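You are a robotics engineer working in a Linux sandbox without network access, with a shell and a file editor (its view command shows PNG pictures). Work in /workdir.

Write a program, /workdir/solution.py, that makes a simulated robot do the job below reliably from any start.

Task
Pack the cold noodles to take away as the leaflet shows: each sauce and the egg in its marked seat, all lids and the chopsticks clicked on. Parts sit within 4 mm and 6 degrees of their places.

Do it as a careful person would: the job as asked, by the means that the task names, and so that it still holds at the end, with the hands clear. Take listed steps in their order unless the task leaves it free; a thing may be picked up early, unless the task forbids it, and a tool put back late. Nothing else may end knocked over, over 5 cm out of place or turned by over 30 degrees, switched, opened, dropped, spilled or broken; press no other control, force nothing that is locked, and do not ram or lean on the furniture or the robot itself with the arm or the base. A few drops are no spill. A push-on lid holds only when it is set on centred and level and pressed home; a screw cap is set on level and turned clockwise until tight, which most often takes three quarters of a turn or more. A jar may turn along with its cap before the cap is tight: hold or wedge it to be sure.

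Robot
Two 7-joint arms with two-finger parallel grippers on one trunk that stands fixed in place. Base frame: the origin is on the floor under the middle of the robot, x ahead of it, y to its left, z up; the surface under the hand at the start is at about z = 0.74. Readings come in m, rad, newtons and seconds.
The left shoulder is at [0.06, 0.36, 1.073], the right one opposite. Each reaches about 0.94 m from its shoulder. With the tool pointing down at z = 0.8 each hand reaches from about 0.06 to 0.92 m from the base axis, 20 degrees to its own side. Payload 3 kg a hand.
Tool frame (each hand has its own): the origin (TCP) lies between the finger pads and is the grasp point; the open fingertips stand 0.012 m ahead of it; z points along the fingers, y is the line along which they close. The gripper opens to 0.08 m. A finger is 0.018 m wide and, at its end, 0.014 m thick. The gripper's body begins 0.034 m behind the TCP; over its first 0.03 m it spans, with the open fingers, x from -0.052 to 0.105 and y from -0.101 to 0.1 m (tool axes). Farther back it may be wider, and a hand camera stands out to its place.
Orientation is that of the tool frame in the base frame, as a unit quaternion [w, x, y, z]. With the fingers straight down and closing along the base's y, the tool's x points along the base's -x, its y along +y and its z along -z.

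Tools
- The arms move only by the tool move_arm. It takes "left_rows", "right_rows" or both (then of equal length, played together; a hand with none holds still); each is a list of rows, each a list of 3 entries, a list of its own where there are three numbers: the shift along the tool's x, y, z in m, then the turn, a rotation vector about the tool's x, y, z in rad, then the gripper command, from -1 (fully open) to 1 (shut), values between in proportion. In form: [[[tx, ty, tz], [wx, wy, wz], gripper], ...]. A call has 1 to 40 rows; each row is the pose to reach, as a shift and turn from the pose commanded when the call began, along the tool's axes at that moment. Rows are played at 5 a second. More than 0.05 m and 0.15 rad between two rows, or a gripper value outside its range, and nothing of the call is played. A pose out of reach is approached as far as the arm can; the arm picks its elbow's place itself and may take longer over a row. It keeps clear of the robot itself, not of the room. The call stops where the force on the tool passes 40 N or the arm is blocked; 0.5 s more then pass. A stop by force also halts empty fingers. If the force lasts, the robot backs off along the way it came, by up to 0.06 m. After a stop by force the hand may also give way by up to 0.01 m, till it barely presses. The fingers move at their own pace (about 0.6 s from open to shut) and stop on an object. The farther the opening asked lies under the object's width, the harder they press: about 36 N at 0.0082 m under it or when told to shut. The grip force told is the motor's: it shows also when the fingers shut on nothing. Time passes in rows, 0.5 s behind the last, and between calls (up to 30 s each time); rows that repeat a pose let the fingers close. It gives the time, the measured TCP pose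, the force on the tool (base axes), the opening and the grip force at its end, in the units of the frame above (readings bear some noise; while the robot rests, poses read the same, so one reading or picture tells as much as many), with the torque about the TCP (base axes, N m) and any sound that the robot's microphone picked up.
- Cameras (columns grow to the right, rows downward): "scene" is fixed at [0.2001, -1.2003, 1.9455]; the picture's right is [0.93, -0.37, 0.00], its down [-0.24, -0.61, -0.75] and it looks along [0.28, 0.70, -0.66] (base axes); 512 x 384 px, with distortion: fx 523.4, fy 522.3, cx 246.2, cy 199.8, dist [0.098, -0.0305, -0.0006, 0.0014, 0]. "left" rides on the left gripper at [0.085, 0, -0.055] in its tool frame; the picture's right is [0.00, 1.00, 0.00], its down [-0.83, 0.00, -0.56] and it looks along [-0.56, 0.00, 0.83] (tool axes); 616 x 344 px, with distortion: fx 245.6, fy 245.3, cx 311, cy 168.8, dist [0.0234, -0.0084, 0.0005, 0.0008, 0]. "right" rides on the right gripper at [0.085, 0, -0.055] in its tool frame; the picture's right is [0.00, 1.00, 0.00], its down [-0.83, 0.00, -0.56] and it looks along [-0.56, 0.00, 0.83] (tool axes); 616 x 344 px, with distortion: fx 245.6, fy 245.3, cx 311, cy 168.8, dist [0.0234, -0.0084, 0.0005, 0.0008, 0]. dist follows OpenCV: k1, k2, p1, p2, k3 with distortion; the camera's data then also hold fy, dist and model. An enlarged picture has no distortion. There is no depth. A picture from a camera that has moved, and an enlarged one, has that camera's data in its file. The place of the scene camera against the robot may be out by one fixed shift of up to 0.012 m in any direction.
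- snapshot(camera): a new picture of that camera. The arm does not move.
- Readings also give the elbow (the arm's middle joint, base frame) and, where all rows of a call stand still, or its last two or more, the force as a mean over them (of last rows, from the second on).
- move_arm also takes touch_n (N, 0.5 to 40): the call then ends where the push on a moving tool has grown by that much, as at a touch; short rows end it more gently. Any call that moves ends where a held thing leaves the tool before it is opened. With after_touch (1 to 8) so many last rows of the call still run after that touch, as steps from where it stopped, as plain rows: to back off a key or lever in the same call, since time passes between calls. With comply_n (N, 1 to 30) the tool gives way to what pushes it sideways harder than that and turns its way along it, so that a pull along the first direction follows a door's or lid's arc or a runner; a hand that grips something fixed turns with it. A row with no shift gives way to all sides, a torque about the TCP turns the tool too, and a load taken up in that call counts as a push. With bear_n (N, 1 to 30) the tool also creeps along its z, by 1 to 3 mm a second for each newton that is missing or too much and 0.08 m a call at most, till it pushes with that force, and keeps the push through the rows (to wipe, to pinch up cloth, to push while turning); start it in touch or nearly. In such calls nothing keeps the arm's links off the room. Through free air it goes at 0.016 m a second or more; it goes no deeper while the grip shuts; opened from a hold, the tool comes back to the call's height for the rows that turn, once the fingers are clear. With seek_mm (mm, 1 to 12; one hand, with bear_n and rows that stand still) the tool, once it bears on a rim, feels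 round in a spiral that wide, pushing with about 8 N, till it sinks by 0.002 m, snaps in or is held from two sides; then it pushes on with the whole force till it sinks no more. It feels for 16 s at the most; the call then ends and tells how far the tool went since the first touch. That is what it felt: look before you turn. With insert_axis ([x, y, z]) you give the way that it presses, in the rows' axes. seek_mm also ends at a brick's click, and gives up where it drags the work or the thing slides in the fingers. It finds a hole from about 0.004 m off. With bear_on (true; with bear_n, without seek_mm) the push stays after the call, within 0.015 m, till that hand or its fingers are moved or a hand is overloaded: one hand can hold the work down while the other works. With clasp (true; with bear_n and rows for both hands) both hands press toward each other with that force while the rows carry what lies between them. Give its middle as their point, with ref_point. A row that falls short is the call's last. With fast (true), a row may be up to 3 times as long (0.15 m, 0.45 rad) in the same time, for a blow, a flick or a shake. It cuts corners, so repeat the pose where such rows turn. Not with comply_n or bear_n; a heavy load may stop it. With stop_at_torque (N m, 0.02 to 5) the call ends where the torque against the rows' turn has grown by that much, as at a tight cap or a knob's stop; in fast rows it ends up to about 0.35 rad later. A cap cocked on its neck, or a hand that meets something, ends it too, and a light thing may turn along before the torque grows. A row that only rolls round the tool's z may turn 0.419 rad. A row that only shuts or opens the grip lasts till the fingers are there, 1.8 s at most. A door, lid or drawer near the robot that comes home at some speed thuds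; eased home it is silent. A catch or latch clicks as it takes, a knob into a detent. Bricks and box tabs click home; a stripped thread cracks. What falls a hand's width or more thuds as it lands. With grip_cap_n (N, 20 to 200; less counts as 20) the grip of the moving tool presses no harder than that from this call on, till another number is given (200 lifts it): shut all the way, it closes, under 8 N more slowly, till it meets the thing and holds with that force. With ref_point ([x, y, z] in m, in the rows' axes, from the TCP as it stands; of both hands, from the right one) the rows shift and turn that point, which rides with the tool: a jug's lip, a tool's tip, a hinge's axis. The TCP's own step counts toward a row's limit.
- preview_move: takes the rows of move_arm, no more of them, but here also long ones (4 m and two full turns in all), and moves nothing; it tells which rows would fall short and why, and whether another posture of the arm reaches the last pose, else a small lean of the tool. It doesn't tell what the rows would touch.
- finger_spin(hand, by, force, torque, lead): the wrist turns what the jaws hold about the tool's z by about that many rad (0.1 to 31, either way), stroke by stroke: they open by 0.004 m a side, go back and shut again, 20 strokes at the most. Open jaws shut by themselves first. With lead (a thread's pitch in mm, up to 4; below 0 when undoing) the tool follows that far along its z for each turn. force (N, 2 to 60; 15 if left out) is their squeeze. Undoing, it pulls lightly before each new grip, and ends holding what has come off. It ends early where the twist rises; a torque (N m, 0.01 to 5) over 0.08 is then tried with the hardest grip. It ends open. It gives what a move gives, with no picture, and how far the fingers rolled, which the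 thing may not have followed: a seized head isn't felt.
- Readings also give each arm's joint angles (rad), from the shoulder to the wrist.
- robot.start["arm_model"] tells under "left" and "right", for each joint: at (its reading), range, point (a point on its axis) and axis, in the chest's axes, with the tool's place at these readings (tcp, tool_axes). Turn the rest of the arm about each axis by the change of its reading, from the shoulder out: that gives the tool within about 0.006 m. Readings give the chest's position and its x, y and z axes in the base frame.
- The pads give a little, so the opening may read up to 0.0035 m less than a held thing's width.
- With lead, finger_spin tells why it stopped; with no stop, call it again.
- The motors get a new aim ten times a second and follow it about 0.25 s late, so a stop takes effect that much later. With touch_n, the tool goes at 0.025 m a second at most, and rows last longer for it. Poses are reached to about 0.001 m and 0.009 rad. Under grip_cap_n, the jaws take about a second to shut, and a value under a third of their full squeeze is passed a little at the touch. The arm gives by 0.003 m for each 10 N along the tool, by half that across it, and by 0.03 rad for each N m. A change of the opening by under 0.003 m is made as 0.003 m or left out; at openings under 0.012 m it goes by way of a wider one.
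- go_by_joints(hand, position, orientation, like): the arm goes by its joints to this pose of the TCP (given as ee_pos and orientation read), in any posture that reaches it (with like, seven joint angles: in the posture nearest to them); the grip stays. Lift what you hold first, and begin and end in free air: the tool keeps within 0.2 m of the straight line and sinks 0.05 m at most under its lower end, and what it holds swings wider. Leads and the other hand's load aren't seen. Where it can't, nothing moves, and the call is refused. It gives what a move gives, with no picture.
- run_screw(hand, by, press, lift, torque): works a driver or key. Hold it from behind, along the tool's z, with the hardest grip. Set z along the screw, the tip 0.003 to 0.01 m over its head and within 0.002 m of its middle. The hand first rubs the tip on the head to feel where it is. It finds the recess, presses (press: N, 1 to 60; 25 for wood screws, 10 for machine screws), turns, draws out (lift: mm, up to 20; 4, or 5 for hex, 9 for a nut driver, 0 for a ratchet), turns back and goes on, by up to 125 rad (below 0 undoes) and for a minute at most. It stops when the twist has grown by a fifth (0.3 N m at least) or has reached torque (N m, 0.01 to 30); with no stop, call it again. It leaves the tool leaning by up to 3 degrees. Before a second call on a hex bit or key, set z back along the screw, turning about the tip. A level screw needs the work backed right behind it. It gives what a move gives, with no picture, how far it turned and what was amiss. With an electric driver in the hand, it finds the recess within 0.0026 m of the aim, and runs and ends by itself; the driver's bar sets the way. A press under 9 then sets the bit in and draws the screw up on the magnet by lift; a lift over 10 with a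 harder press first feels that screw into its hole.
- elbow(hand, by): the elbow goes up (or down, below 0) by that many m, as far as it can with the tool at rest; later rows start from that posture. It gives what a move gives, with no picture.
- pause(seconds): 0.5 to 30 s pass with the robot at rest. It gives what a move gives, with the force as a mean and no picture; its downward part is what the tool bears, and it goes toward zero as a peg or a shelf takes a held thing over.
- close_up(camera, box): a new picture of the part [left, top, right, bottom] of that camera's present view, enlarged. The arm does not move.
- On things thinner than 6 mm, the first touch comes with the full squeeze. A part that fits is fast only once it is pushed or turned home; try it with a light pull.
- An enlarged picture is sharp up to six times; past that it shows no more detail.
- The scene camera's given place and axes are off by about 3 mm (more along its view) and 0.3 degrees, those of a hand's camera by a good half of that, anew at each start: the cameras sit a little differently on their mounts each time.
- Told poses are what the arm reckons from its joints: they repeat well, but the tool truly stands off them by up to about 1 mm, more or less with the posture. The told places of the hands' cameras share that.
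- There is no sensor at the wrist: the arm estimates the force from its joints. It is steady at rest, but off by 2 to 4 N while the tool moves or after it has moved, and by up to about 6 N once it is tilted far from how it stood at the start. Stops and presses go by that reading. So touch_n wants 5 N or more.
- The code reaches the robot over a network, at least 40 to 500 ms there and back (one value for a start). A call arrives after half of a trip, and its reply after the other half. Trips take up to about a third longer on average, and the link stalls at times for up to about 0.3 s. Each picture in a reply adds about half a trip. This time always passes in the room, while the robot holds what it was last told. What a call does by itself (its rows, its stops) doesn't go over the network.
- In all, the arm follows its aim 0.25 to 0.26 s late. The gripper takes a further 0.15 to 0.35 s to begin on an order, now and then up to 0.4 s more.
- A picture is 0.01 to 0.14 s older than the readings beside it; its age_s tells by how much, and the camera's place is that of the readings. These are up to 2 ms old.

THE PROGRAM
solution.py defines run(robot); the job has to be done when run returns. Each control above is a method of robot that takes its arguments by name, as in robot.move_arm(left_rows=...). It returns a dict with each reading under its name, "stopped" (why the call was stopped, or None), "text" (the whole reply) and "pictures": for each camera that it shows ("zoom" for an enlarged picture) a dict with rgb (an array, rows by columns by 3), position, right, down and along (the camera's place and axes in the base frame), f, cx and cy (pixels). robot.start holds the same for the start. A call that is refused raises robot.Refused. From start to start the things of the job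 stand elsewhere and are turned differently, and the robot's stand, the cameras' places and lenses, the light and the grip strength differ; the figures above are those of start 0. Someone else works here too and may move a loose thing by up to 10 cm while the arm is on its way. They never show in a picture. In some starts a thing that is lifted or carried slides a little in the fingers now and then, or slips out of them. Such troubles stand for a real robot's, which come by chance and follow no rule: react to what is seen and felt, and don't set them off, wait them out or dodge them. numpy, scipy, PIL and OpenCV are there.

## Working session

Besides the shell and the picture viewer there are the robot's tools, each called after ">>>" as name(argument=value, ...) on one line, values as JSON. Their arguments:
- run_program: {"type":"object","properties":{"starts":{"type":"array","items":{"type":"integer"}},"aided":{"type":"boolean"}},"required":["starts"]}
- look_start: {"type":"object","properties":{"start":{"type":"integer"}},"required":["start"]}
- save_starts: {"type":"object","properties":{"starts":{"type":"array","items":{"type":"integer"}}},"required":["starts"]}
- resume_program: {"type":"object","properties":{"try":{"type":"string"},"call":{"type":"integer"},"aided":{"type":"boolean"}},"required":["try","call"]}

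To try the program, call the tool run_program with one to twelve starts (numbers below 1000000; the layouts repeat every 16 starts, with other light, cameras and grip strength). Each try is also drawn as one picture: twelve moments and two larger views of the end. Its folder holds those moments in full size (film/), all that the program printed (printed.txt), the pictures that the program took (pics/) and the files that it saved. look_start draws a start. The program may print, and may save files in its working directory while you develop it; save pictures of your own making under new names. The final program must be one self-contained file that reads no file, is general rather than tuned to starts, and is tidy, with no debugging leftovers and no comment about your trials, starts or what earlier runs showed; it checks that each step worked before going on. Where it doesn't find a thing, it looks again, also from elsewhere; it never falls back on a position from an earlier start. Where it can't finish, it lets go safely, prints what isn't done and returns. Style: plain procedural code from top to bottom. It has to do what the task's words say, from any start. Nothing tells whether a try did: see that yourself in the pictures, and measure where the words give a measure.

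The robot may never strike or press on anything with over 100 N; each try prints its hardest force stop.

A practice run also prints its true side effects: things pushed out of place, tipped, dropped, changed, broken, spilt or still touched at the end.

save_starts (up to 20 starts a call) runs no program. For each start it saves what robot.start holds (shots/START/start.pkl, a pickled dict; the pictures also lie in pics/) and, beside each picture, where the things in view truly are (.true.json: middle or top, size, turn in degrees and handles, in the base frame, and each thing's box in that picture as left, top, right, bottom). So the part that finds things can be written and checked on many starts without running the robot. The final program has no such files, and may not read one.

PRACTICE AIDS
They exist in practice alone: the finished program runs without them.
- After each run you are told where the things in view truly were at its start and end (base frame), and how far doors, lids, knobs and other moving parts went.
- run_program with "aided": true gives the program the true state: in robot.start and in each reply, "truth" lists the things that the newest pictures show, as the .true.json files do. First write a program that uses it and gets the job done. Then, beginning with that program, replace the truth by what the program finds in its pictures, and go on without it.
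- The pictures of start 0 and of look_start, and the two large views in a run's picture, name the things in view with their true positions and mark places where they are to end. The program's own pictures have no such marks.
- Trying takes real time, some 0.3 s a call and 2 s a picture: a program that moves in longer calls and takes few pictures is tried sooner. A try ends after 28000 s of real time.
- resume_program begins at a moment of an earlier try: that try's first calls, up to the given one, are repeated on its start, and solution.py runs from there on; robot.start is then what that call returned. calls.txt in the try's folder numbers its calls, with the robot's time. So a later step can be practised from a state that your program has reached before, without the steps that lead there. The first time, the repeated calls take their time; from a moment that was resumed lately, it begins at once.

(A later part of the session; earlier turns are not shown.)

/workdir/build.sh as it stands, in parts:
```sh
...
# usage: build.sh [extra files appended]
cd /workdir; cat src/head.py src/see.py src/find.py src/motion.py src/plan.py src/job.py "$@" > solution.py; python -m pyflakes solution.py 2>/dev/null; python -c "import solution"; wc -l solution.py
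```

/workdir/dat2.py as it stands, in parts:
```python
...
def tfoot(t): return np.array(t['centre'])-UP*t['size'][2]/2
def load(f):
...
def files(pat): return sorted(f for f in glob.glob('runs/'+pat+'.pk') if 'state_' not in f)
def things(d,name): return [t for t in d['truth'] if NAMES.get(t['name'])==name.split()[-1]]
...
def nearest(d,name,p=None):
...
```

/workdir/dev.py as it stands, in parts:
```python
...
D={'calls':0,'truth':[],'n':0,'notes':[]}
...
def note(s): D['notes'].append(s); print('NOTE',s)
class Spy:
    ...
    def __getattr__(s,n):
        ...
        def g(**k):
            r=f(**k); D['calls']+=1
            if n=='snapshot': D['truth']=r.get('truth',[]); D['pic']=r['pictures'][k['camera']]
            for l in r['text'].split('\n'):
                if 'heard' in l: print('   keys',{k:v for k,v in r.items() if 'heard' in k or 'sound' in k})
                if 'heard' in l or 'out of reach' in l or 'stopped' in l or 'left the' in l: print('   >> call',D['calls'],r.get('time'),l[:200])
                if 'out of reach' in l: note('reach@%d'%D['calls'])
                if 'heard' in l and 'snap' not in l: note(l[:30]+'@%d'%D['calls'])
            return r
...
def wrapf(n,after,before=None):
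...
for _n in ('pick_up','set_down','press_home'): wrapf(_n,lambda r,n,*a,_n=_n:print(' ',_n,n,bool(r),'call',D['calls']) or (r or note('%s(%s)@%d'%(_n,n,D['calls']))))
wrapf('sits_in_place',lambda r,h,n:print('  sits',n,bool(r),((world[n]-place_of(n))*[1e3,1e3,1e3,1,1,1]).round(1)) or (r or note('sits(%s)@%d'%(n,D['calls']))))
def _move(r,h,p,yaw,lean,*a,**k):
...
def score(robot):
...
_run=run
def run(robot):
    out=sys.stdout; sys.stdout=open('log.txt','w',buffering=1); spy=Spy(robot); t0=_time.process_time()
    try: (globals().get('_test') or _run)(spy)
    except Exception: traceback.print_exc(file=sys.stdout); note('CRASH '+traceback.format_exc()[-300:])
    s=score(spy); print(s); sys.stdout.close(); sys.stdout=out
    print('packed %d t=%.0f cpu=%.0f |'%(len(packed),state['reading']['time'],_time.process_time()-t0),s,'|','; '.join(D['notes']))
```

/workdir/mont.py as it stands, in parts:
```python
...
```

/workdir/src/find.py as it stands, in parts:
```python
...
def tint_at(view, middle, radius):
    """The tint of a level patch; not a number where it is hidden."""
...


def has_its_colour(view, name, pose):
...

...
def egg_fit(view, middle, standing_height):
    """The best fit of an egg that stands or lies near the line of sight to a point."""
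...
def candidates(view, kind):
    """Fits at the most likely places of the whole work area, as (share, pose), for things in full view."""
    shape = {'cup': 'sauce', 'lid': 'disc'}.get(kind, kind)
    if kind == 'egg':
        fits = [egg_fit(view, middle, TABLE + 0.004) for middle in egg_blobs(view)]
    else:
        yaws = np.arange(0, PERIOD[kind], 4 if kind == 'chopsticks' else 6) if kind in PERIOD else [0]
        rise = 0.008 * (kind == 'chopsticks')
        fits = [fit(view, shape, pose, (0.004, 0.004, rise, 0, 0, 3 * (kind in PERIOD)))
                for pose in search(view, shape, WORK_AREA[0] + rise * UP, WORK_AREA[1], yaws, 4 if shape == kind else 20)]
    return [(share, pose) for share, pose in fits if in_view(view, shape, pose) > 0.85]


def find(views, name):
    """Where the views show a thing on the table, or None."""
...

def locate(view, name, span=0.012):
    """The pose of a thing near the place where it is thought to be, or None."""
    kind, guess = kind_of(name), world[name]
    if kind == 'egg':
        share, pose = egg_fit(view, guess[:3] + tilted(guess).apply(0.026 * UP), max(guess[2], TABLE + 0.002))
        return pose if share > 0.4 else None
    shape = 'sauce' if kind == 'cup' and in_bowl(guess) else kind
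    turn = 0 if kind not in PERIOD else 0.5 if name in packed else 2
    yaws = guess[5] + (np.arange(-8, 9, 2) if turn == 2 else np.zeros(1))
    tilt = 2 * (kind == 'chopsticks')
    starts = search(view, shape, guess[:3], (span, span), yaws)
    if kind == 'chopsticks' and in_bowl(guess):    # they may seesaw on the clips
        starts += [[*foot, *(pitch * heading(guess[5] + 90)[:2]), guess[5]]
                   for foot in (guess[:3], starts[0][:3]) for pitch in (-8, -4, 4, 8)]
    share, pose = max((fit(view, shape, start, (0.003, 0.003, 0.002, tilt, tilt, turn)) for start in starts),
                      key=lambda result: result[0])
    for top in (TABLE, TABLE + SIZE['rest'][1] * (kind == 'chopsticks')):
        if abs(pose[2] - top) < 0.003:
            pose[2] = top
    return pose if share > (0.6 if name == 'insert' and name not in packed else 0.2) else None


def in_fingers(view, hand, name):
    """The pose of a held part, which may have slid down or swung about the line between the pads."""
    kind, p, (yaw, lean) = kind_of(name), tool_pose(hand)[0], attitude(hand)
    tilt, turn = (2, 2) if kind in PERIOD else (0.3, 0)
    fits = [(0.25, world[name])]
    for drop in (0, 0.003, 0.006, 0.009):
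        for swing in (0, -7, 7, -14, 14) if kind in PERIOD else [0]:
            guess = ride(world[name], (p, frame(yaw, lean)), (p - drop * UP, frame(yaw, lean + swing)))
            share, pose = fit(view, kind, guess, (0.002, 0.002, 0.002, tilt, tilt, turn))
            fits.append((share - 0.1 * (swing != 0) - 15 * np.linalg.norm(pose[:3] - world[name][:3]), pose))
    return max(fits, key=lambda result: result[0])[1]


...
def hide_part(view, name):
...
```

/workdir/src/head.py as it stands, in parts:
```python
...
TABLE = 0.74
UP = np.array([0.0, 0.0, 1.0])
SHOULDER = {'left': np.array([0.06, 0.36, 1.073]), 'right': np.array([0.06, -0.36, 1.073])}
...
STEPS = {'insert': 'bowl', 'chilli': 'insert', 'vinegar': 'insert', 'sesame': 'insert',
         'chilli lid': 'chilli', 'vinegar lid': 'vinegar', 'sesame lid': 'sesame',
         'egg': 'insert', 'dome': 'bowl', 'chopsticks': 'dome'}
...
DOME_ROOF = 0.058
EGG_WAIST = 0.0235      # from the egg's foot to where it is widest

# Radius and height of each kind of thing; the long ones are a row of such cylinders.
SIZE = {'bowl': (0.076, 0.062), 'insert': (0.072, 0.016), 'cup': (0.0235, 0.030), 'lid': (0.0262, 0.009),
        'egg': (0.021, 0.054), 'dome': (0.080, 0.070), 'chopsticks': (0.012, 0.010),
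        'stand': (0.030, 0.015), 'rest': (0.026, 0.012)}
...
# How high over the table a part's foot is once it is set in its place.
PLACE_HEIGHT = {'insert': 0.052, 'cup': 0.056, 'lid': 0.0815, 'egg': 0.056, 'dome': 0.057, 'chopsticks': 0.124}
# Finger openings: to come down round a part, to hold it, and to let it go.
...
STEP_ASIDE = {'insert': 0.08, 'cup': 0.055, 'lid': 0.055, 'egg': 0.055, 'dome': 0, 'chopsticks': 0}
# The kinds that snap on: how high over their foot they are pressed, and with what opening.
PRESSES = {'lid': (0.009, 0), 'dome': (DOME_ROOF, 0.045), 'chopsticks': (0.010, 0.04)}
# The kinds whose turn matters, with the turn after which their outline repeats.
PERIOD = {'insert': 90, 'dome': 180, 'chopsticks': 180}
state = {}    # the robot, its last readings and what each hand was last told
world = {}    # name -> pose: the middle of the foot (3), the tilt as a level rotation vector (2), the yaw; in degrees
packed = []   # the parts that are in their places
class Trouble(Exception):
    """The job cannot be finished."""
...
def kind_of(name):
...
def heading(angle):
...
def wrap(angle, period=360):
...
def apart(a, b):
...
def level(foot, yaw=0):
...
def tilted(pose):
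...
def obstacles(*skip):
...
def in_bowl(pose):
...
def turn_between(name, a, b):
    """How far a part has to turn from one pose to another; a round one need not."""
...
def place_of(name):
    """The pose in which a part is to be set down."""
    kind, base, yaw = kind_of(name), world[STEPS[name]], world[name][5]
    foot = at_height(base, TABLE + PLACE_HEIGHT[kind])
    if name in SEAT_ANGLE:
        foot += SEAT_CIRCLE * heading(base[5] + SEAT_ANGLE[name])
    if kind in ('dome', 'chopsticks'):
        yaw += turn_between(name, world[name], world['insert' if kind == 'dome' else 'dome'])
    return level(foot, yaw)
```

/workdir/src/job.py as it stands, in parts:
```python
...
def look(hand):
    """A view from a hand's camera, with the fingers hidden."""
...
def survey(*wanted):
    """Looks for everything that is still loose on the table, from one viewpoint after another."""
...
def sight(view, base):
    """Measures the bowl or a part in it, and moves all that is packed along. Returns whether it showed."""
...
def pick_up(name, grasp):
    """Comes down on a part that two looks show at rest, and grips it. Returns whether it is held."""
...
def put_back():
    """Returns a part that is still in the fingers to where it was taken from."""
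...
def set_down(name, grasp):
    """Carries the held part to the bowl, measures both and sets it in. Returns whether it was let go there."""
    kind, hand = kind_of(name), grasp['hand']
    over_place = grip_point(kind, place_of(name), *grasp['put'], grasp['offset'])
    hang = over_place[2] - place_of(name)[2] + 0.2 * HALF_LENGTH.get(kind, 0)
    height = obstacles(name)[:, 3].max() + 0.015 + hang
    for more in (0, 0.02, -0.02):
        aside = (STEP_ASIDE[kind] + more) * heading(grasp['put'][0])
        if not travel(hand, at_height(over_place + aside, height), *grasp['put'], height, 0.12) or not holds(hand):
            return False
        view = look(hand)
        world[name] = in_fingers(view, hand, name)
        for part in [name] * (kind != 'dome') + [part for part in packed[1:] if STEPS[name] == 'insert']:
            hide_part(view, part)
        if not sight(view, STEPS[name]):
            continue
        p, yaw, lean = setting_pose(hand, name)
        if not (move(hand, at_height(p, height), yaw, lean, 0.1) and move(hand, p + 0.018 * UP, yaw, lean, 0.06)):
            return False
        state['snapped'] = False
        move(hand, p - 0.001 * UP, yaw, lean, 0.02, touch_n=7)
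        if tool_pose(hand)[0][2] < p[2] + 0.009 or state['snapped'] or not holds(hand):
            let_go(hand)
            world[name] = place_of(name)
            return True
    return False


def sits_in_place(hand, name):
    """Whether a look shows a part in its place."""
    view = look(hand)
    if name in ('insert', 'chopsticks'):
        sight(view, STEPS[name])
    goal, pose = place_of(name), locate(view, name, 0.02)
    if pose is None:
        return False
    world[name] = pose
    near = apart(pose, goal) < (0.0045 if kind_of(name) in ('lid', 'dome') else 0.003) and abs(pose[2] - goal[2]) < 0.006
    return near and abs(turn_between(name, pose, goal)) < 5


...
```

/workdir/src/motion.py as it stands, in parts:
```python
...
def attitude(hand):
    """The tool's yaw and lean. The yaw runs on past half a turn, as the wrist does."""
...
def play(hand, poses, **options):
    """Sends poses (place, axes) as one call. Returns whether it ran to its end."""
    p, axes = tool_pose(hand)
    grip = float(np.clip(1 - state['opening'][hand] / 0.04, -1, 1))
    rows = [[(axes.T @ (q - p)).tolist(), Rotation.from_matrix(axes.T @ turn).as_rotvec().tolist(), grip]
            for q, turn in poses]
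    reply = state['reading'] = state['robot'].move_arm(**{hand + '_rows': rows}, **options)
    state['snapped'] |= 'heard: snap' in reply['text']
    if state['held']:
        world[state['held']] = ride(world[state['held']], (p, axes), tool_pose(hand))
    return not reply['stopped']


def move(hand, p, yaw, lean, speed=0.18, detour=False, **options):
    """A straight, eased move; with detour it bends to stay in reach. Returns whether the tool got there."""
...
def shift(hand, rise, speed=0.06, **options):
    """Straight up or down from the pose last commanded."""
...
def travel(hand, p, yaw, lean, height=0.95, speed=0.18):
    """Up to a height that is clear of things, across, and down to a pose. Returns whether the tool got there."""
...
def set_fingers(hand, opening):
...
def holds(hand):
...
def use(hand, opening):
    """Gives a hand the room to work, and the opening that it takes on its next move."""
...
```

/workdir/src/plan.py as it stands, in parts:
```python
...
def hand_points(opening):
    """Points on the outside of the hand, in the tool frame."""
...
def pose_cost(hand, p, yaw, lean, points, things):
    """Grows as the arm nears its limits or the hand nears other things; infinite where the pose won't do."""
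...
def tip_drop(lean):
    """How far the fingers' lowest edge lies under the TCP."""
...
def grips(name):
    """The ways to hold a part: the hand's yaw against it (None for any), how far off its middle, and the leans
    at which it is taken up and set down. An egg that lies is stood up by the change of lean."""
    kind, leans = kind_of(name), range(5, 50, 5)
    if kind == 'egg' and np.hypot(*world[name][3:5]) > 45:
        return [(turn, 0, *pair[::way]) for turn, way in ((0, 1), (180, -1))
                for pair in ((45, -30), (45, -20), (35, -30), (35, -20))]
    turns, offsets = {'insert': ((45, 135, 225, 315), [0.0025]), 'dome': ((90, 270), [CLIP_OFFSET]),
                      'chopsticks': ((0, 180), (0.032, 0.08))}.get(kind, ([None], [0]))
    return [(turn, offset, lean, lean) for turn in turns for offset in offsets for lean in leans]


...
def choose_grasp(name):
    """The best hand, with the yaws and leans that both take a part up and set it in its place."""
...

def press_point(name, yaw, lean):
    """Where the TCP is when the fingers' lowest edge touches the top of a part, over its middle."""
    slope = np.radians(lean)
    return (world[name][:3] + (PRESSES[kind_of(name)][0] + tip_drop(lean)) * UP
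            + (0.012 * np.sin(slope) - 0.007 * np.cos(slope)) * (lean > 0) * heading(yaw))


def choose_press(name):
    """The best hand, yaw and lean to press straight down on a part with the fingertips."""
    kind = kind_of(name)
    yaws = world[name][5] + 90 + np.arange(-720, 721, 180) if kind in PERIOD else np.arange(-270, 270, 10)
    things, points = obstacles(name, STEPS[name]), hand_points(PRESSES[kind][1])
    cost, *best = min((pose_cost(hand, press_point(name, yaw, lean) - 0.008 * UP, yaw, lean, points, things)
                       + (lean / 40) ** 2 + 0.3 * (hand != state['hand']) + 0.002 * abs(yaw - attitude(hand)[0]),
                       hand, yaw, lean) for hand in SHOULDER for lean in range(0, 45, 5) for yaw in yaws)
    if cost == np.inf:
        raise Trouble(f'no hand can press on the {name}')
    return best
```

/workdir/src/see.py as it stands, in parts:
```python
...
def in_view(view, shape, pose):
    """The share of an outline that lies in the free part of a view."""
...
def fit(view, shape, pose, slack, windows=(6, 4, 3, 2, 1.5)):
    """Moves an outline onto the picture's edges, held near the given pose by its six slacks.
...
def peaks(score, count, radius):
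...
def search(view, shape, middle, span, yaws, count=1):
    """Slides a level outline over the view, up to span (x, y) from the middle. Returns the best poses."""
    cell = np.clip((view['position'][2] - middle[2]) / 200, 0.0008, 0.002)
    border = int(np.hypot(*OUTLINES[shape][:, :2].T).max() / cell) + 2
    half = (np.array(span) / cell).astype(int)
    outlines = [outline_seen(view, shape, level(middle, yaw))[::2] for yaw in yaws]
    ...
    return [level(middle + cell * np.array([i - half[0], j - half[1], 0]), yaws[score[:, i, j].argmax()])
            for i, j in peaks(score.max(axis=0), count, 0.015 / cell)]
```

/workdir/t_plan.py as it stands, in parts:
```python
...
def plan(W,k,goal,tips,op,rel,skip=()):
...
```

```bash
cd /workdir && cat > i4.py <<'E'
exec(open('dat2.py').read())
for f in files('026_start*/*'):
    d=pickle.load(open(f,'rb'))
    if d['name']!='egg' or d['tag'] not in('pick_up','sits_in_place','set_down'): continue
    d=load(f); v=d['view']; t=things(d,'egg')
    if d['tag']=='set_down':
        hide_part(v,'egg'); g=place_of('egg'); s,p=egg_fit(v,g[:3]+.026*UP,g[2]); print(f[9:24],'EMPTY seat %.2f'%s, 'inview %.2f'%in_view(v,'egg',g)); continue
    g=place_of('egg') if d['tag']=='sits_in_place' else world['egg']
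    s,p=egg_fit(v,g[:3]+.026*UP,g[2])
    neg=[egg_fit(v,g[:3]+.026*UP+o,g[2])[0] for o in ([.0,.05,0],[0,-.05,0],[-.045,0,0])]
    print(f[9:24],'%.2f'%s,((p[:3]-tfoot(t[0]))*1000).round(1),'neg',np.round(neg,2),tint_at(v,p[:3]+.028*UP,.012).round(2))
E
python i4.py
```

```text
start20/030_pic 0.63 [ 1.3 -0.5 -0. ] neg [0.   0.08 0.  ] [ 0.16 -0.16 -0.1 ]
start20/031_pic 0.53 [ 0.7 -0.1 -0.7] neg [0.   0.08 0.  ] [ 0.17 -0.14 -0.1 ]
start20/032_set EMPTY seat 0.04 inview 1.00
start20/033_sit 0.58 [1.3 0.5 0.1] neg [0.06 0.13 0.03] [ 0.14 -0.11 -0.26]
start22/028_pic 0.90 [ 0.4 -0.7  0.8] neg [0.05 0.1  0.05] [ 0.15 -0.17 -0.16]
start22/029_pic 1.00 [ 0.6 -0.3  1.7] neg [0.14 0.1  0.04] [ 0.16 -0.14 -0.16]
start22/030_set EMPTY seat 0.04 inview 1.00
start22/031_set EMPTY seat 0.04 inview 1.00
start22/032_set EMPTY seat 0.00 inview 0.81
start22/033_sit 1.00 [ 1.1 -0.1  0.8] neg [0.37 0.17 0.09] [ 0.15 -0.07 -0.15]
start24/068_pic 0.78 [ 0.8 -0.9  0.4] neg [0.   0.06 0.  ] [ 0.17 -0.1  -0.1 ]
start24/069_pic 0.65 [ 1.1 -1.4  0.9] neg [0.13 0.06 0.03] [ 0.15 -0.07 -0.1 ]
start24/070_set EMPTY seat 0.35 inview 1.00
start24/071_sit 0.94 [ 1.4 -0.1  0.1] neg [0.18 0.1  0.14] [ 0.14 -0.14 -0.19]
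start25/028_pic 0.94 [ 0.5 -0.4  0.6] neg [0.03 0.08 0.1 ] [ 0.17 -0.13 -0.09]
start25/029_pic 0.78 [ 0.7 -0.3  0.6] neg [0.1  0.06 0.1 ] [ 0.15 -0.12 -0.08]
start25/030_set EMPTY seat 0.10 inview 1.00
start25/031_sit 0.80 [0.6 1.3 0.6] neg [0.29 0.18 0.07] [ 0.16 -0.1  -0.26]
start26/030_pic 0.69 [0.5 0.3 0.6] neg [0.03 0.08 0.02] [ 0.15 -0.1  -0.09]
start26/031_pic 0.63 [-0.1  0.4 -0.2] neg [0.1  0.06 0.03] [ 0.17 -0.11 -0.09]
start26/032_set EMPTY seat 0.13 inview 1.00
start26/033_sit 0.86 [0.2 1.2 0.8] neg [0.08 0.12 0.14] [ 0.14 -0.13 -0.26]
start27/028_pic 0.72 [ 1.1 -0.7  0.4] neg [0.05 0.1  0.02] [ 0.17 -0.13 -0.14]
start27/029_pic 0.61 [ 1.8 -0.9  0.7] neg [0.07 0.06 0.03] [ 0.16 -0.12 -0.13]
start27/030_set EMPTY seat 0.15 inview 1.00
start27/031_sit 0.63 [0.9 1.4 0.5] neg [0.19 0.06 0.24] [ 0.15 -0.14 -0.3 ]
start28/029_pic 0.73 [ 0.5 -0.7  1.2] neg [0.16 0.08 0.02] [ 0.17 -0.14 -0.12]
start28/030_pic 0.65 [ 0.5 -0.5  0.9] neg [0.16 0.08 0.03] [ 0.17 -0.13 -0.12]
start28/031_set EMPTY seat 0.21 inview 1.00
start28/032_sit 0.94 [0.9 1.5 0.9] neg [0.27 0.22 0.29] [ 0.17 -0.13 -0.28]
start29/029_pic 0.87 [ 0.9 -1.3  0. ] neg [0.11 0.1  0.  ] [ 0.16 -0.09 -0.09]
start29/030_pic 0.67 [ 1.5 -2.2  0.9] neg [0.15 0.06 0.03] [ 0.17 -0.11 -0.1 ]
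start29/031_set EMPTY seat 0.04 inview 1.00
start29/032_sit 0.56 [0.5 0.2 0. ] neg [0.08 0.14 0.09] [ 0.16 -0.12 -0.24]
start30/029_pic 0.58 [0.2 0.2 0.9] neg [0.03 0.08 0.  ] [ 0.17 -0.08 -0.15]
start30/030_pic 0.59 [0.  0.5 0.2] neg [0.04 0.08 0.  ] [ 0.18 -0.12 -0.16]
start30/031_set EMPTY seat 0.04 inview 1.00
start30/032_sit 0.54 [0.4 1.9 0.9] neg [0.1  0.13 0.06] [ 0.15 -0.14 -0.28]
start31/031_pic 0.56 [-0.1 -0.6 -0.3] neg [0.05 0.08 0.  ] [ 0.16 -0.11 -0.15]
start31/032_pic 0.43 [ 0.4 -1.3 -0.1] neg [0.03 0.1  0.03] [ 0.18 -0.11 -0.16]
start31/033_set EMPTY seat 0.04 inview 1.00
start31/034_sit 0.29 [ 1.   0.7 -0. ] neg [0.13 0.07 0.12] [ 0.16 -0.11 -0.28]
start31/035_pic 0.71 [0.8 0.3 0.4] neg [0.22 0.19 0.21] [ 0.14 -0.1  -0.24]
start31/036_pic 0.69 [1.1 0.3 0.3] neg [0.21 0.19 0.14] [ 0.15 -0.11 -0.25]
start31/037_set EMPTY seat 0.13 inview 1.00
start31/038_sit 0.69 [0.5 0.6 0. ] neg [0.22 0.16 0.16] [ 0.16 -0.15 -0.25]
```

```bash
cd /workdir && grep -A6 "307.5 stopped" runs/022_start16/log.txt | cut -c1-220; grep -A14 "call 233 391.0 heard" runs/026_start24/log.txt | cut -c1-200 | head -30; grep -B3 -A4 "118.3 stopped" runs/015_start4/printed.txt | cut -c1-220;  grep -A5 "254.3 stopped" runs/015_start5/printed.txt | cut -c1-220
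```

```text
   >> move_arm 307.5 stopped in row 15 (right hand): the held thing left the tool; the commanded pose is now the measured one
LOST lid 3 (array([0.775 , 0.016 , 0.8215]), -69.0, 0)
lost 307.5 right [0.669, 0.0616, 0.8611] F [-0.8, -0.6, -0.1] w 0.0446 0.1 aim [0.669  0.0616 0.8611] q6,7 [1.002, -1.452] 0.098 112 ['stopped in row 15 (right hand): the held thing left the tool; the commanded pose is n
(array([0.775 , 0.016 , 0.8215]), -69.0, 0)
PLAN lid 3 {'cost': 1.81, 'hand': 'left', 'lean': 15.0, 'take_yaw': -138.0, 'put_yaw': -198.0, 'wide': 0.06}
down 333.9 left [0.7749, 0.0155, 0.8346] F [-1.0, -1.5, -0.1] w 0.0603 0.1 aim [0.775  0.016  0.8364] q6,7 [1.131, -1.543] 0.030 114 []
  grip 0.0513 25.4
   >> call 233 391.0 heard: thud
NOTE heard: thud@233
   >> call 233 391.0 stopped in row 6 (left hand): the held thing left the tool; the commanded pose is now the measured one
   move False call 233 off [-0.3 -0.1  0.7] [0. 0.] F [1.0, -1.0, -2.2]
  set_down chilli lid False call 233
NOTE set_down(chilli lid)@233
NOTE survey(chilli lid)@233
 look 57 survey left call 236 t 397.8
  survey bowl [0.762 0.045 0.74  0.    0.    0.   ] err [0.9 0.5 0. ] dyaw 0.0 tilt 0/0
  survey dome [  0.86    0.293   0.74    0.      0.    102.549] err [-3.8 -1.1  0. ] dyaw -0.5 tilt 0/0
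  survey chopsticks [ 0.593  0.059  0.749  0.     0.    81.081] err [-1.3  0.3 -3. ] dyaw 0.1 tilt 0/0
  survey egg [ 0.809 -0.127  0.744  0.     0.     0.   ] err [-6.4 -0.7  0.2] dyaw 0.0 tilt 0/0
  survey chilli lid [ 0.605 -0.092  0.74   0.     0.     0.   ] err [-0.8 -0.9  0.5] dyaw 0.0 tilt 0/0
  survey vinegar lid [ 0.641 -0.181  0.74   0.     0.     0.   ] err [-1.1 -0.6  0.5] dyaw 0.0 tilt 0/0
  survey sesame lid [ 0.632 -0.28   0.74   0.     0.     0.   ] err [-0.9 -1.1  0.5] dyaw 0.0 tilt 0/0
PLAN sesame {'cost': 0.13, 'hand': 'left', 'lean': 20.0, 'take_yaw': -158.0, 'put_yaw': -178.0, 'wide': 0.06}
down 114.7 left [0.7311, -0.0924, 0.7727] F [-0.8, -0.7, 0.6] w 0.0638 0.0 aim [ 0.731  -0.092   0.7717] q6,7 [0.909, -1.733] 0.023 108 []
  grip 0.0448 10.2
   >> move_arm 118.3 stopped in row 6 (left hand): the held thing left the tool; the commanded pose is now the measured one
LOST sesame (array([ 0.749, -0.14 ,  0.74 ]), -84.0, 0)
lost 120.5 left [0.7042, 0.0604, 0.8726] F [0.2, -1.6, -0.4] w 0.0434 0.0 aim [0.7038 0.0602 0.8727] q6,7 [0.564, -2.073] 0.152 80 []
(array([ 0.749, -0.14 ,  0.74 ]), -84.0, 0)
PLAN sesame {'cost': 0.16, 'hand': 'right', 'lean': 15.0, 'take_yaw': 122.0, 'put_yaw': 182.0, 'wide': 0.06}
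   >> move_arm 254.3 stopped in row 6 (right hand): the held thing left the tool; the commanded pose is now the measured one
LOST egg (array([ 0.797, -0.045,  0.732]), 47.0, 102)
lost 257.5 right [0.6533, 0.0244, 0.8756] F [-1.4, -0.3, -0.9] w 0.0394 0.0 aim [0.6538 0.0248 0.876 ] q6,7 [0.85, -3.286] 0.118 46 []
(array([ 0.797, -0.045,  0.732]), 47.0, 102)
PLAN egg {'cost': 1.64, 'hand': 'right', 'lean': 20.0, 'take_yaw': -102.0, 'put_yaw': 202.0, 'wide': 0.06}
down 276.3 right [0.7963, -0.0475, 0.7622] F [-1.7, 1.0, -0.1] w 0.0575 0.2 aim [ 0.7965 -0.0472  0.7621] q6,7 [1.114, 1.611] 0.031 16 []
```

```bash
cd /workdir && grep -h "keys" runs/0{27,28,29,30}*/log.txt runs/026*/log.txt | sort | uniq -c | sort -rn | head; grep -h "heard" runs/0*/log.txt | grep ">>" | sed 's/.*heard/heard/' | cut -c1-60 | sort | uniq -c | sort -rn | head; cat h8.py
```

```text
     45    keys {'heard': 'snap'}
      2    keys {'heard': 'pop'}
      1    keys {'heard': 'thud'}
     98 heard: snap
      2 heard: pop
      1 heard: thud
from dat2 import *
rng=np.random.default_rng(0)
def layout():
    while True:
        b=np.array([np.clip(rng.normal(.767,.022),.72,.81),np.clip(rng.normal(.054,.017),.015,.095),TABLE]); c=np.array([np.clip(rng.normal(.606,.022),.56,.66),rng.normal(.057,.008),TABLE+.012]); y=rng.uniform(-130,-50)
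        d=min(apart(c+t*heading(y),b) for t in np.linspace(-.095,.095,9))
        if d>.105: return b,c,y
def setup(b,c,y,g):
    world.clear(); packed[:]=list(STEPS)[:-1]
    world.update(bowl=level(b),insert=level(at_height(b,.792),g),dome=level(at_height(b,.797),g),chopsticks=level(c,y),rest=level(at_height(c,TABLE),y),stand=level([b[0]+.045,b[1]-.17,TABLE]))
def options(offsets,leans):
    out={}; name='chopsticks'
    for hand in SHOULDER:
        for turn in (0,180):
            for o in offsets:
                for l in leans:
                    a=best_yaw(hand,name,place_of(name),turn,o,l,.03)[0]
                    if a<99: a+=best_yaw(hand,name,world[name],turn,o,l,.038)[0]
                    out[hand,turn,o,l]=a
    return out
if __name__=='__main__':
    L=[layout() for _ in range(120)]
    sets={'now':((.032,.08),range(5,50,5)),'+.042':((.032,.042,.08),range(5,50,5)),'neg':((.032,.042,.08),range(-15,50,5)),'hi':((.032,.042,.08),range(-15,61,5))}
    L.append((np.array([.787,.033,TABLE]),np.array([.617,.046,.752]),-121))
    for g in (-110,-100,-90,-80,-70):
        res={k:[] for k in sets}
        for b,c,y in L:
            setup(b,c,y,g); o=options((.032,.042,.08),range(-15,61,5))
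            for k,(os_,ls) in sets.items(): res[k].append(min(v for kk,v in o.items() if kk[2] in os_ and kk[3] in ls))
        print(g,{k:(int(np.isinf(v).sum()),int((np.array(v)>2).sum())) for k,v in res.items()},[round(v[-1],1) for v in res.values()],flush=True)
```

```bash
cd /workdir && cp -r src old/src_026 && python - <<'E'
import re
def sub(f,a,b,n=1):
    s=open(f).read(); assert s.count(a)>=1,(f,a); assert n==0 or s.count(a)==n,(f,a,s.count(a)); open(f,'w').write(s.replace(a,b))
h='src/head.py'
sub(h,"'chopsticks': 0.124}","'chopsticks': 0.118}")
sub(h,"""# The kinds that snap on: how high over their foot they are pressed, and with what opening.
PRESSES = {'lid': (0.009, 0), 'dome': (DOME_ROOF, 0.045), 'chopsticks': (0.010, 0.04)}""",
"""# The kinds that snap on: how high over their foot they are pressed, with what opening and what lean at most.
PRESSES = {'lid': (0.009, 0, 40), 'dome': (DOME_ROOF, 0.045, 40), 'chopsticks': (0.010, 0.04, 10)}""")
sub(h,"""    if kind in ('dome', 'chopsticks'):
        yaw += turn_between(name, world[name], world['insert' if kind == 'dome' else 'dome'])
    return level(foot, yaw)""","""    if kind in PERIOD:
        yaw += wrap((PACK_YAW if kind == 'insert' else world['insert' if kind == 'dome' else 'dome'][5]) - yaw, 180)
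    return level(foot, yaw)""")
sub(h,"EGG_WAIST = 0.0235      # from the egg's foot to where it is widest\n","EGG_WAIST = 0.0235      # from the egg's foot to where it is widest\nPACK_YAW = 90           # the way that insert, dome and chopsticks are to lie, which the hands reach best\n")
s='src/see.py'
sub(s,"for i, j in peaks(score.max(axis=0), count, 0.015 / cell)]","for i, j in peaks(score.max(axis=0), count, min(0.015, span[0] / 4) / cell)]")
f='src/find.py'
sub(f,"(0.004, 0.004, rise, 0, 0, 3 * (kind in PERIOD))","(0.004, 0.004, rise, 0, 0, 10 * (kind in PERIOD))")
old=open(f).read(); a=old.index("def locate("); b=old.index("def in_fingers(")
new='''def locate(view, name, span=0.012):
    """The pose of a thing near the place where it is thought to be, or None."""
    kind, guess = kind_of(name), world[name]
    if kind == 'egg':
        share, pose = egg_fit(view, guess[:3] + tilted(guess).apply(0.026 * UP), max(guess[2], TABLE + 0.002))
        return pose if share > (0.15 if has_its_colour(view, name, pose) else 0.45) else None
    shape = 'sauce' if kind == 'cup' and in_bowl(guess) else kind
    turn = 0 if kind not in PERIOD else 0.3 if name in packed else 10
    yaws = guess[5] + (np.arange(-8, 9, 2) if turn > 1 else np.zeros(1))
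    tilt = 2 * (kind == 'chopsticks')
    share, pose = max((fit(view, shape, start, (0.003, 0.003, 0.002, tilt, tilt, turn))
                       for start in [level(guess[:3], guess[5]), *search(view, shape, guess[:3], (span, span), yaws, 3)]),
                      key=lambda result: result[0])
    for top in (TABLE, TABLE + SIZE['rest'][1] * (kind == 'chopsticks')):
        if abs(pose[2] - top) < 0.003:
            pose[2] = top
    return pose if share > (0.6 if name == 'insert' and name not in packed else 0.2) else None


'''
open(f,'w').write(old[:a]+new+old[b:])
sub(f,"    tilt, turn = (2, 2) if kind in PERIOD else (0.3, 0)\n","    tilt, turn = {'insert': (2, 2), 'dome': (2, 0.3), 'chopsticks': (2, 2)}.get(kind, (0.3, 0))\n")
m='src/motion.py'
sub(m,"""    state['snapped'] |= 'heard: snap' in reply['text']
""","""    heard = reply.get('heard') or ''
    if 'snap' in heard or 'pop' in heard:
        state['snapped'] = heard.rfind('snap') > heard.rfind('pop')
""")
p='src/plan.py'
sub(p,"kind, leans = kind_of(name), range(5, 50, 5)","kind, leans = kind_of(name), range(-15 if name == 'chopsticks' else 5, 50, 5)")
sub(p,"(0.032, 0.08)","(0.032, 0.042, 0.08)")
old=open(p).read(); a=old.index("def press_point(")
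new='''def press_point(name, yaw, lean):
    """Where the TCP is when the fingertips touch the top of a part: steep ones with their ends' middle over its
    middle, leaning ones with their lowest edge."""
    slope = np.radians(lean)
    return (world[name][:3] + (PRESSES[kind_of(name)][0] + tip_drop(lean)) * UP
            + (0.012 * np.sin(slope) - 0.007 * np.cos(slope) * (lean > 10)) * heading(yaw))


def choose_press(name):
    """The best hand, yaw and lean to press straight down on a part with the fingertips."""
    _, opening, most = PRESSES[kind_of(name)]
    yaws = world[name][5] + 90 + np.arange(-720, 721, 180) if name in PERIOD else np.arange(-270, 270, 10)
    things, points = obstacles(name, STEPS[name]), hand_points(opening)
    cost, *best = min((pose_cost(hand, press_point(name, yaw, lean) - 0.008 * UP, yaw, lean, points, things)
                       + (lean / most) ** 2 + 0.3 * (hand != state['hand']) + 0.002 * abs(yaw - attitude(hand)[0]),
                       hand, yaw, lean) for hand in SHOULDER for lean in range(0, most + 1, 5) for yaw in yaws)
    if cost == np.inf:
        raise Trouble(f'no hand can press on the {name}')
    return best
'''
open(p,'w').write(old[:a]+new)
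E
grep -h " press " runs/026*/log.txt | sed 's/np.float64//g;s/np.int64//g' | awk '{print $2,$3,$(NF)}' | sort | uniq -c
```

```text
      6 chilli lid 0]
      2 chilli lid 10]
      2 chilli lid 15]
      9 chopsticks ['left', 0]
      7 chopsticks ['right', 20]
     10 dome ['left', 5]
      3 sesame lid 0]
      1 sesame lid 10]
      5 sesame lid 15]
      1 sesame lid 5]
      3 vinegar lid 10]
      1 vinegar lid 15]
      5 vinegar lid 20]
      1 vinegar lid 5]
```

```bash
cd /workdir && python - <<'E'
def sub(f,a,b,n=1):
    s=open(f).read(); assert s.count(a)>=1,(f,a); assert n==0 or s.count(a)==n,(f,a,s.count(a)); open(f,'w').write(s.replace(a,b))
h='src/head.py'
sub(h,"with what opening and what lean at most.","with what opening, and what lean is too much.")
sub(h,"(0.010, 0.04, 10)","(0.010, 0.04, 8)")
p='src/plan.py'
sub(p,'''    """Where the TCP is when the fingertips touch the top of a part: steep ones with their ends' middle over its
    middle, leaning ones with their lowest edge."""
    slope = np.radians(lean)
    return (world[name][:3] + (PRESSES[kind_of(name)][0] + tip_drop(lean)) * UP
            + (0.012 * np.sin(slope) - 0.007 * np.cos(slope) * (lean > 10)) * heading(yaw))''',
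'''    """Where the TCP is when the fingertips' lowest edge touches the middle of a part's top.
    The chopsticks would roll, so they get the fingertips' flat ends."""
    slope, edge = np.radians(lean), 0.007 * (lean > 0 and name != 'chopsticks')
    return (world[name][:3] + (PRESSES[kind_of(name)][0] + tip_drop(lean)) * UP
            + (0.012 * np.sin(slope) - edge * np.cos(slope)) * heading(yaw))''')
sub(p,"for lean in range(0, most + 1, 5)","for lean in range(0, 45, 5)")
j='src/job.py'
sub(j,"move(hand, p - 0.001 * UP, yaw, lean, 0.02, touch_n=7)\n        if tool","move(hand, p - 0.001 * UP, yaw, lean, 0.02, touch_n=12 if name == 'chopsticks' else 7)\n        if tool")
old=open(j).read(); a=old.index("def sits_in_place("); b=old.index("def run(")
new='''def sits_in_place(name):
    """Whether a look shows a part in its place."""
    view = look(state['hand'])
    if name in ('insert', 'chopsticks'):
        sight(view, STEPS[name])
    goal, pose = place_of(name), locate(view, name, 0.02)
    if pose is None:
        return False
    world[name] = pose
    near = apart(pose, goal) < (0.0045 if kind_of(name) in ('lid', 'dome') else 0.0033) and abs(pose[2] - goal[2]) < 0.006
    return near and abs(turn_between(name, pose, goal)) < 5


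def press_home(name):
    """Presses on a part that lies in its place, harder until it snaps. Returns whether it did."""
    hand, yaw, lean = choose_press(name)
    use(hand, 0.06)
    if not travel(hand, press_point(name, yaw, lean) + 0.05 * UP, yaw, lean, obstacles()[:, 3].max() + 0.04):
        return False
    if not (state['snapped'] or name == 'chopsticks' or sits_in_place(name)):
        return False
    set_fingers(hand, PRESSES[kind_of(name)][1])
    move(hand, press_point(name, yaw, lean) + 0.008 * UP, yaw, lean, 0.04, touch_n=9)
    unloaded = state['reading'][hand + '_contact_force'][2]
    for _ in range(11):
        pressing = shift(hand, -0.004, 0.015)
        push = state['reading'][hand + '_contact_force'][2] - unloaded
        if not pressing or push > 28 or state['snapped'] and (push > 15 or name == 'chopsticks'):
            break
    shift(hand, 0.06)
    return state['snapped']


def made_fast(name):
    """Checks a part that was set down, and presses it home if it is one that snaps."""
    if name == 'chopsticks':
        return (state['snapped'] or press_home(name)) and sits_in_place(name)
    return press_home(name) if kind_of(name) in PRESSES else sits_in_place(name)


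def pack(name):
    for _ in range(8):
        grasp = choose_grasp(name)
        if grasp and pick_up(name, grasp) and set_down(name, grasp):
            if made_fast(name):
                packed.append(name)
                return
        elif state['held'] and holds(state['hand']):
            put_back()
            survey('bowl', name)
        else:
            state['held'] = None
            survey(name)
    raise Trouble(f'the {name} would not go into its place')


'''
open(j,'w').write(old[:a]+new+old[b:])
d='dev.py'
sub(d,"wrapf('sits_in_place',lambda r,h,n:","wrapf('sits_in_place',lambda r,n:")
sub(d,"                if 'heard' in l: print('   keys',{k:v for k,v in r.items() if 'heard' in k or 'sound' in k})\n","")
sub(d,"if 'heard' in l and 'snap' not in l: note(l[:30]+'@%d'%D['calls'])","if 'heard' in l and l.strip()!='heard: snap': note(l[7:30]+'@%d'%D['calls'])\n                if 'left the' in l: note('slip@%d'%D['calls'])")
E
cat > i5.py <<'E'
exec(open('dat2.py').read())
import collections,time
R=collections.defaultdict(list); t0=time.time(); n=0
for f in files('026_start*/*'):
    d=pickle.load(open(f,'rb'))
    if d['tag'] not in('pick_up','sits_in_place','set_down'): continue
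    d=load(f); v=d['view']; name=d['name']; kind=kind_of(name); tag=d['tag']
    if tag=='set_down':
        p=world[name]=in_fingers(v,d['hand'],name); t=nearest(d,name)
        if t and kind in PERIOD: R['held',kind].append([*((p[:3]-tfoot(t))*1000),wrap(p[5]-t['yaw'],180)])
        for part in [name] * (kind != 'dome') + [part for part in packed[1:] if STEPS[name] == 'insert']: hide_part(v, part)
        name=STEPS[name]
    t=nearest(d,name)
    if t is None or apart(tfoot(t),world[name])>.012 or t['tilt']>3: continue
    p=locate(v,name,.02 if tag=='sits_in_place' else .012); n+=1
    key=(tag+'/'+kind,kind_of(name))
    if p is None: print('none',f,key); continue
    e=[*((p[:3]-tfoot(t))*1000),wrap(p[5]-t['yaw'],180) if name in PERIOD else 0]
    if np.hypot(*e[:2])>2.6 or abs(e[3])>2.5: print('big',f,key,np.round(e,1))
    R[key].append(e)
for k,e in sorted(R.items()): e=np.array(e); print(k,len(e),'mean',e.mean(0).round(1),'sd',e.std(0).round(1),'max',np.abs(e).max(0).round(1))
print((time.time()-t0)/n)
E
python i5.py
```

```text
big runs/026_start20/065_sits_in_place.pk ('sits_in_place/chopsticks', 'chopsticks') [-17.3   2.7  10.    0.5]
big runs/026_start24/008_set_down.pk ('set_down/insert', 'bowl') [ 2.  -4.5  0.   0. ]
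big runs/026_start24/035_set_down.pk ('set_down/insert', 'bowl') [5.7 2.  0.  0. ]
big runs/026_start24/078_set_down.pk ('set_down/chopsticks', 'dome') [ 1.5 -0.9 -0.6  2.7]
big runs/026_start24/079_sits_in_place.pk ('sits_in_place/chopsticks', 'chopsticks') [-5.9 -7.7  9.1 -0.6]
big runs/026_start24/080_pick_up.pk ('pick_up/chopsticks', 'chopsticks') [ 1.4 -6.7  9.6  0.1]
big runs/026_start24/081_pick_up.pk ('pick_up/chopsticks', 'chopsticks') [ 1.5 -7.4  9.7  0.1]
big runs/026_start25/037_pick_up.pk ('pick_up/chopsticks', 'chopsticks') [-0.1  2.6  0.  -0.1]
big runs/026_start25/038_set_down.pk ('set_down/chopsticks', 'dome') [-1.7 -0.9 -1.9  3.8]
big runs/026_start27/039_pick_up.pk ('pick_up/chopsticks', 'chopsticks') [ 1.3 -8.7  8.3  0.3]
big runs/026_start27/040_pick_up.pk ('pick_up/chopsticks', 'chopsticks') [ 1.6 -6.6  7.5 -0. ]
big runs/026_start28/040_sits_in_place.pk ('sits_in_place/chopsticks', 'chopsticks') [ 8.7 -5.6  9.2  0.3]
big runs/026_start28/041_pick_up.pk ('pick_up/chopsticks', 'chopsticks') [ 3.4 -9.9 10.2 -0.1]
big runs/026_start28/042_pick_up.pk ('pick_up/chopsticks', 'chopsticks') [ 3.  -9.  10.1  0.4]
big runs/026_start29/030_pick_up.pk ('pick_up/egg', 'egg') [ 1.5 -2.2  0.9  0. ]
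big runs/026_start31/048_sits_in_place.pk ('sits_in_place/chopsticks', 'chopsticks') [ 7.7  3.5  8.3 -0.5]
('held', 'chopsticks') 16 mean [-0.3 -0.1 -2.   0. ] sd [0.3 2.4 2.6 0.3] max [0.8 7.9 8.9 0.6]
('held', 'dome') 10 mean [ 0.2  0.  -0.2  1.1] sd [0.8 0.7 0.8 0.9] max [2.1 1.5 1.7 3. ]
('held', 'insert') 27 mean [-0.1  0.4 -0.   0. ] sd [0.4 0.4 0.4 0.3] max [1.3 1.2 0.7 0.5]
('pick_up/chopsticks', 'chopsticks') 24 mean [ 0.3 -1.9  2.3 -0. ] sd [1.1 3.7 4.  0.4] max [ 3.4  9.9 10.2  0.9]
('pick_up/cup', 'cup') 60 mean [ 0.1 -0.   0.   0. ] sd [0.6 0.6 0.  0. ] max [1.4 1.4 0.  0. ]
('pick_up/dome', 'dome') 22 mean [ 0.6  0.2  0.  -0.1] sd [0.4 0.5 0.  0.6] max [1.1 1.2 0.  1.3]
('pick_up/egg', 'egg') 22 mean [ 0.7 -0.5  0.4  0. ] sd [0.5 0.7 0.5 0. ] max [1.8 2.2 1.7 0. ]
('pick_up/insert', 'insert') 32 mean [-0.1  0.4  0.  -0.1] sd [0.6 0.5 0.  0.3] max [1.2 1.6 0.  0.6]
('pick_up/lid', 'lid') 64 mean [0.  0.2 0.5 0. ] sd [0.5 0.7 0.  0. ] max [1.3 1.8 0.5 0. ]
('set_down/chopsticks', 'dome') 16 mean [ 0.4  0.  -1.2  1.2] sd [0.8 0.8 0.6 0.9] max [1.7 1.6 2.5 3.8]
('set_down/cup', 'insert') 30 mean [ 0.2  0.2 -0.1 -0.1] sd [0.6 0.6 0.4 0.2] max [1.3 1.2 0.8 0.6]
('set_down/dome', 'bowl') 10 mean [0.4 0.4 0.  0. ] sd [0.6 0.6 0.  0. ] max [1.6 1.4 0.  0. ]
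('set_down/egg', 'insert') 13 mean [ 0.1  0.4  0.  -0.2] sd [0.5 0.5 0.3 0.2] max [1.  0.9 0.5 0.4]
('set_down/insert', 'bowl') 27 mean [0.  0.2 0.  0. ] sd [1.3 1.2 0.  0. ] max [5.7 4.5 0.  0. ]
('set_down/lid', 'cup') 30 mean [0.2 0.2 0.1 0. ] sd [0.5 0.6 0.5 0. ] max [1.4 1.5 1.3 0. ]
('sits_in_place/chopsticks', 'chopsticks') 6 mean [-1.2 -1.1  7.5 -0. ] sd [8.8 4.1 3.6 0.4] max [17.3  7.7 10.   0.6]
('sits_in_place/cup', 'cup') 30 mean [ 0.3  0.3 -0.2  0. ] sd [0.5 0.6 0.3 0. ] max [1.6 1.2 1.  0. ]
('sits_in_place/dome', 'dome') 6 mean [ 0.1  0.4 -0.5  0.1] sd [0.3 0.4 0.7 0.4] max [0.4 0.8 1.7 0.8]
('sits_in_place/egg', 'egg') 11 mean [0.8 0.8 0.4 0. ] sd [0.4 0.6 0.4 0. ] max [1.4 1.9 0.9 0. ]
('sits_in_place/insert', 'insert') 10 mean [-0.1  0.3 -0.5 -0.1] sd [0.5 0.4 0.5 0.3] max [1.  0.7 1.4 0.6]
('sits_in_place/lid', 'lid') 17 mean [-0.   0.1 -0.6  0. ] sd [0.6 0.5 0.3 0. ] max [1.1 1.  1.3 0. ]
0.06312273546706798
```

```bash
cd /workdir && cat > i6.py <<'E'
exec(open('dat2.py').read())
import collections,time
P=collections.defaultdict(list); N=collections.defaultdict(list)
_fit=fit; best=[0]
def fit(*a,**k):
    r=_fit(*a,**k); best[0]=max(best[0],r[0]); return r
def share(v,name,span=.012):
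    best[0]=0; locate(v,name,span); return best[0]
rng=np.random.default_rng(0)
for f in files('026_start*/*'):
    d=pickle.load(open(f,'rb'))
    if d['tag'] not in('pick_up','sits_in_place','set_down'): continue
    d=load(f); v=d['view']; name=d['name']; kind=kind_of(name); tag=d['tag']
    if tag=='set_down':
        p=world[name]=in_fingers(v,d['hand'],name)
        for part in [name] * (kind != 'dome') + [part for part in packed[1:] if STEPS[name] == 'insert']: hide_part(v, part)
        if kind in('lid','cup'):
            world[name]=place_of(name); N['sits_in_place/'+kind,kind].append(share(v,name,.02))
        name=STEPS[name]
    t=nearest(d,name)
    if t is None or apart(tfoot(t),world[name])>.012 or t['tilt']>3: continue
    key=(tag+'/'+kind,kind_of(name))
    world[name][:3]=tfoot(t)+[*rng.normal(0,.001,2),0]
    P[key].append(share(v,name))
    if tag!='sits_in_place' or kind not in('lid','cup'):
        world[name][:3]+=rng.uniform(.022,.05)*heading(rng.uniform(0,360)); N[key].append(share(v,name))
for k in sorted(P): print(k,len(P[k]),'pos',np.percentile(P[k],[0,10,50]).round(2),'neg',np.percentile(N[k],[50,90,100]).round(2))
E
python i6.py
```

```text
('pick_up/chopsticks', 'chopsticks') 24 pos [0.55 0.65 0.75] neg [0.5  0.88 0.96]
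('pick_up/cup', 'cup') 60 pos [0.61 0.66 0.78] neg [0.08 0.14 0.37]
('pick_up/dome', 'dome') 22 pos [0.41 0.44 0.53] neg [0.08 0.15 0.16]
('pick_up/egg', 'egg') 22 pos [0.43 0.55 0.67] neg [0.04 0.08 0.1 ]
('pick_up/insert', 'insert') 32 pos [0.91 0.91 0.93] neg [0.13 0.29 0.36]
('pick_up/lid', 'lid') 64 pos [0.64 0.69 0.82] neg [0.05 0.12 0.83]
('set_down/chopsticks', 'dome') 16 pos [0.37 0.41 0.49] neg [0.13 0.2  0.2 ]
('set_down/cup', 'insert') 30 pos [0.87 0.93 0.95] neg [0.14 0.16 0.5 ]
('set_down/dome', 'bowl') 10 pos [0.87 0.89 0.9 ] neg [0.11 0.15 0.22]
('set_down/egg', 'insert') 13 pos [0.59 0.62 0.66] neg [0.12 0.3  0.37]
('set_down/insert', 'bowl') 27 pos [0.47 0.53 0.69] neg [0.07 0.11 0.14]
('set_down/lid', 'cup') 30 pos [0.63 0.71 0.94] neg [0.33 0.48 0.56]
('sits_in_place/chopsticks', 'chopsticks') 6 pos [0.59 0.67 0.82] neg [0.42 0.65 0.66]
('sits_in_place/cup', 'cup') 30 pos [0.65 0.74 0.8 ] neg [0.58 0.63 0.63]
('sits_in_place/dome', 'dome') 6 pos [0.39 0.4  0.43] neg [0.11 0.13 0.14]
('sits_in_place/egg', 'egg') 11 pos [0.27 0.5  0.69] neg [0.04 0.14 0.16]
('sits_in_place/insert', 'insert') 10 pos [0.89 0.9  0.94] neg [0.15 0.45 0.56]
('sits_in_place/lid', 'lid') 17 pos [0.58 0.61 0.74] neg [0.19 0.25 0.26]
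```

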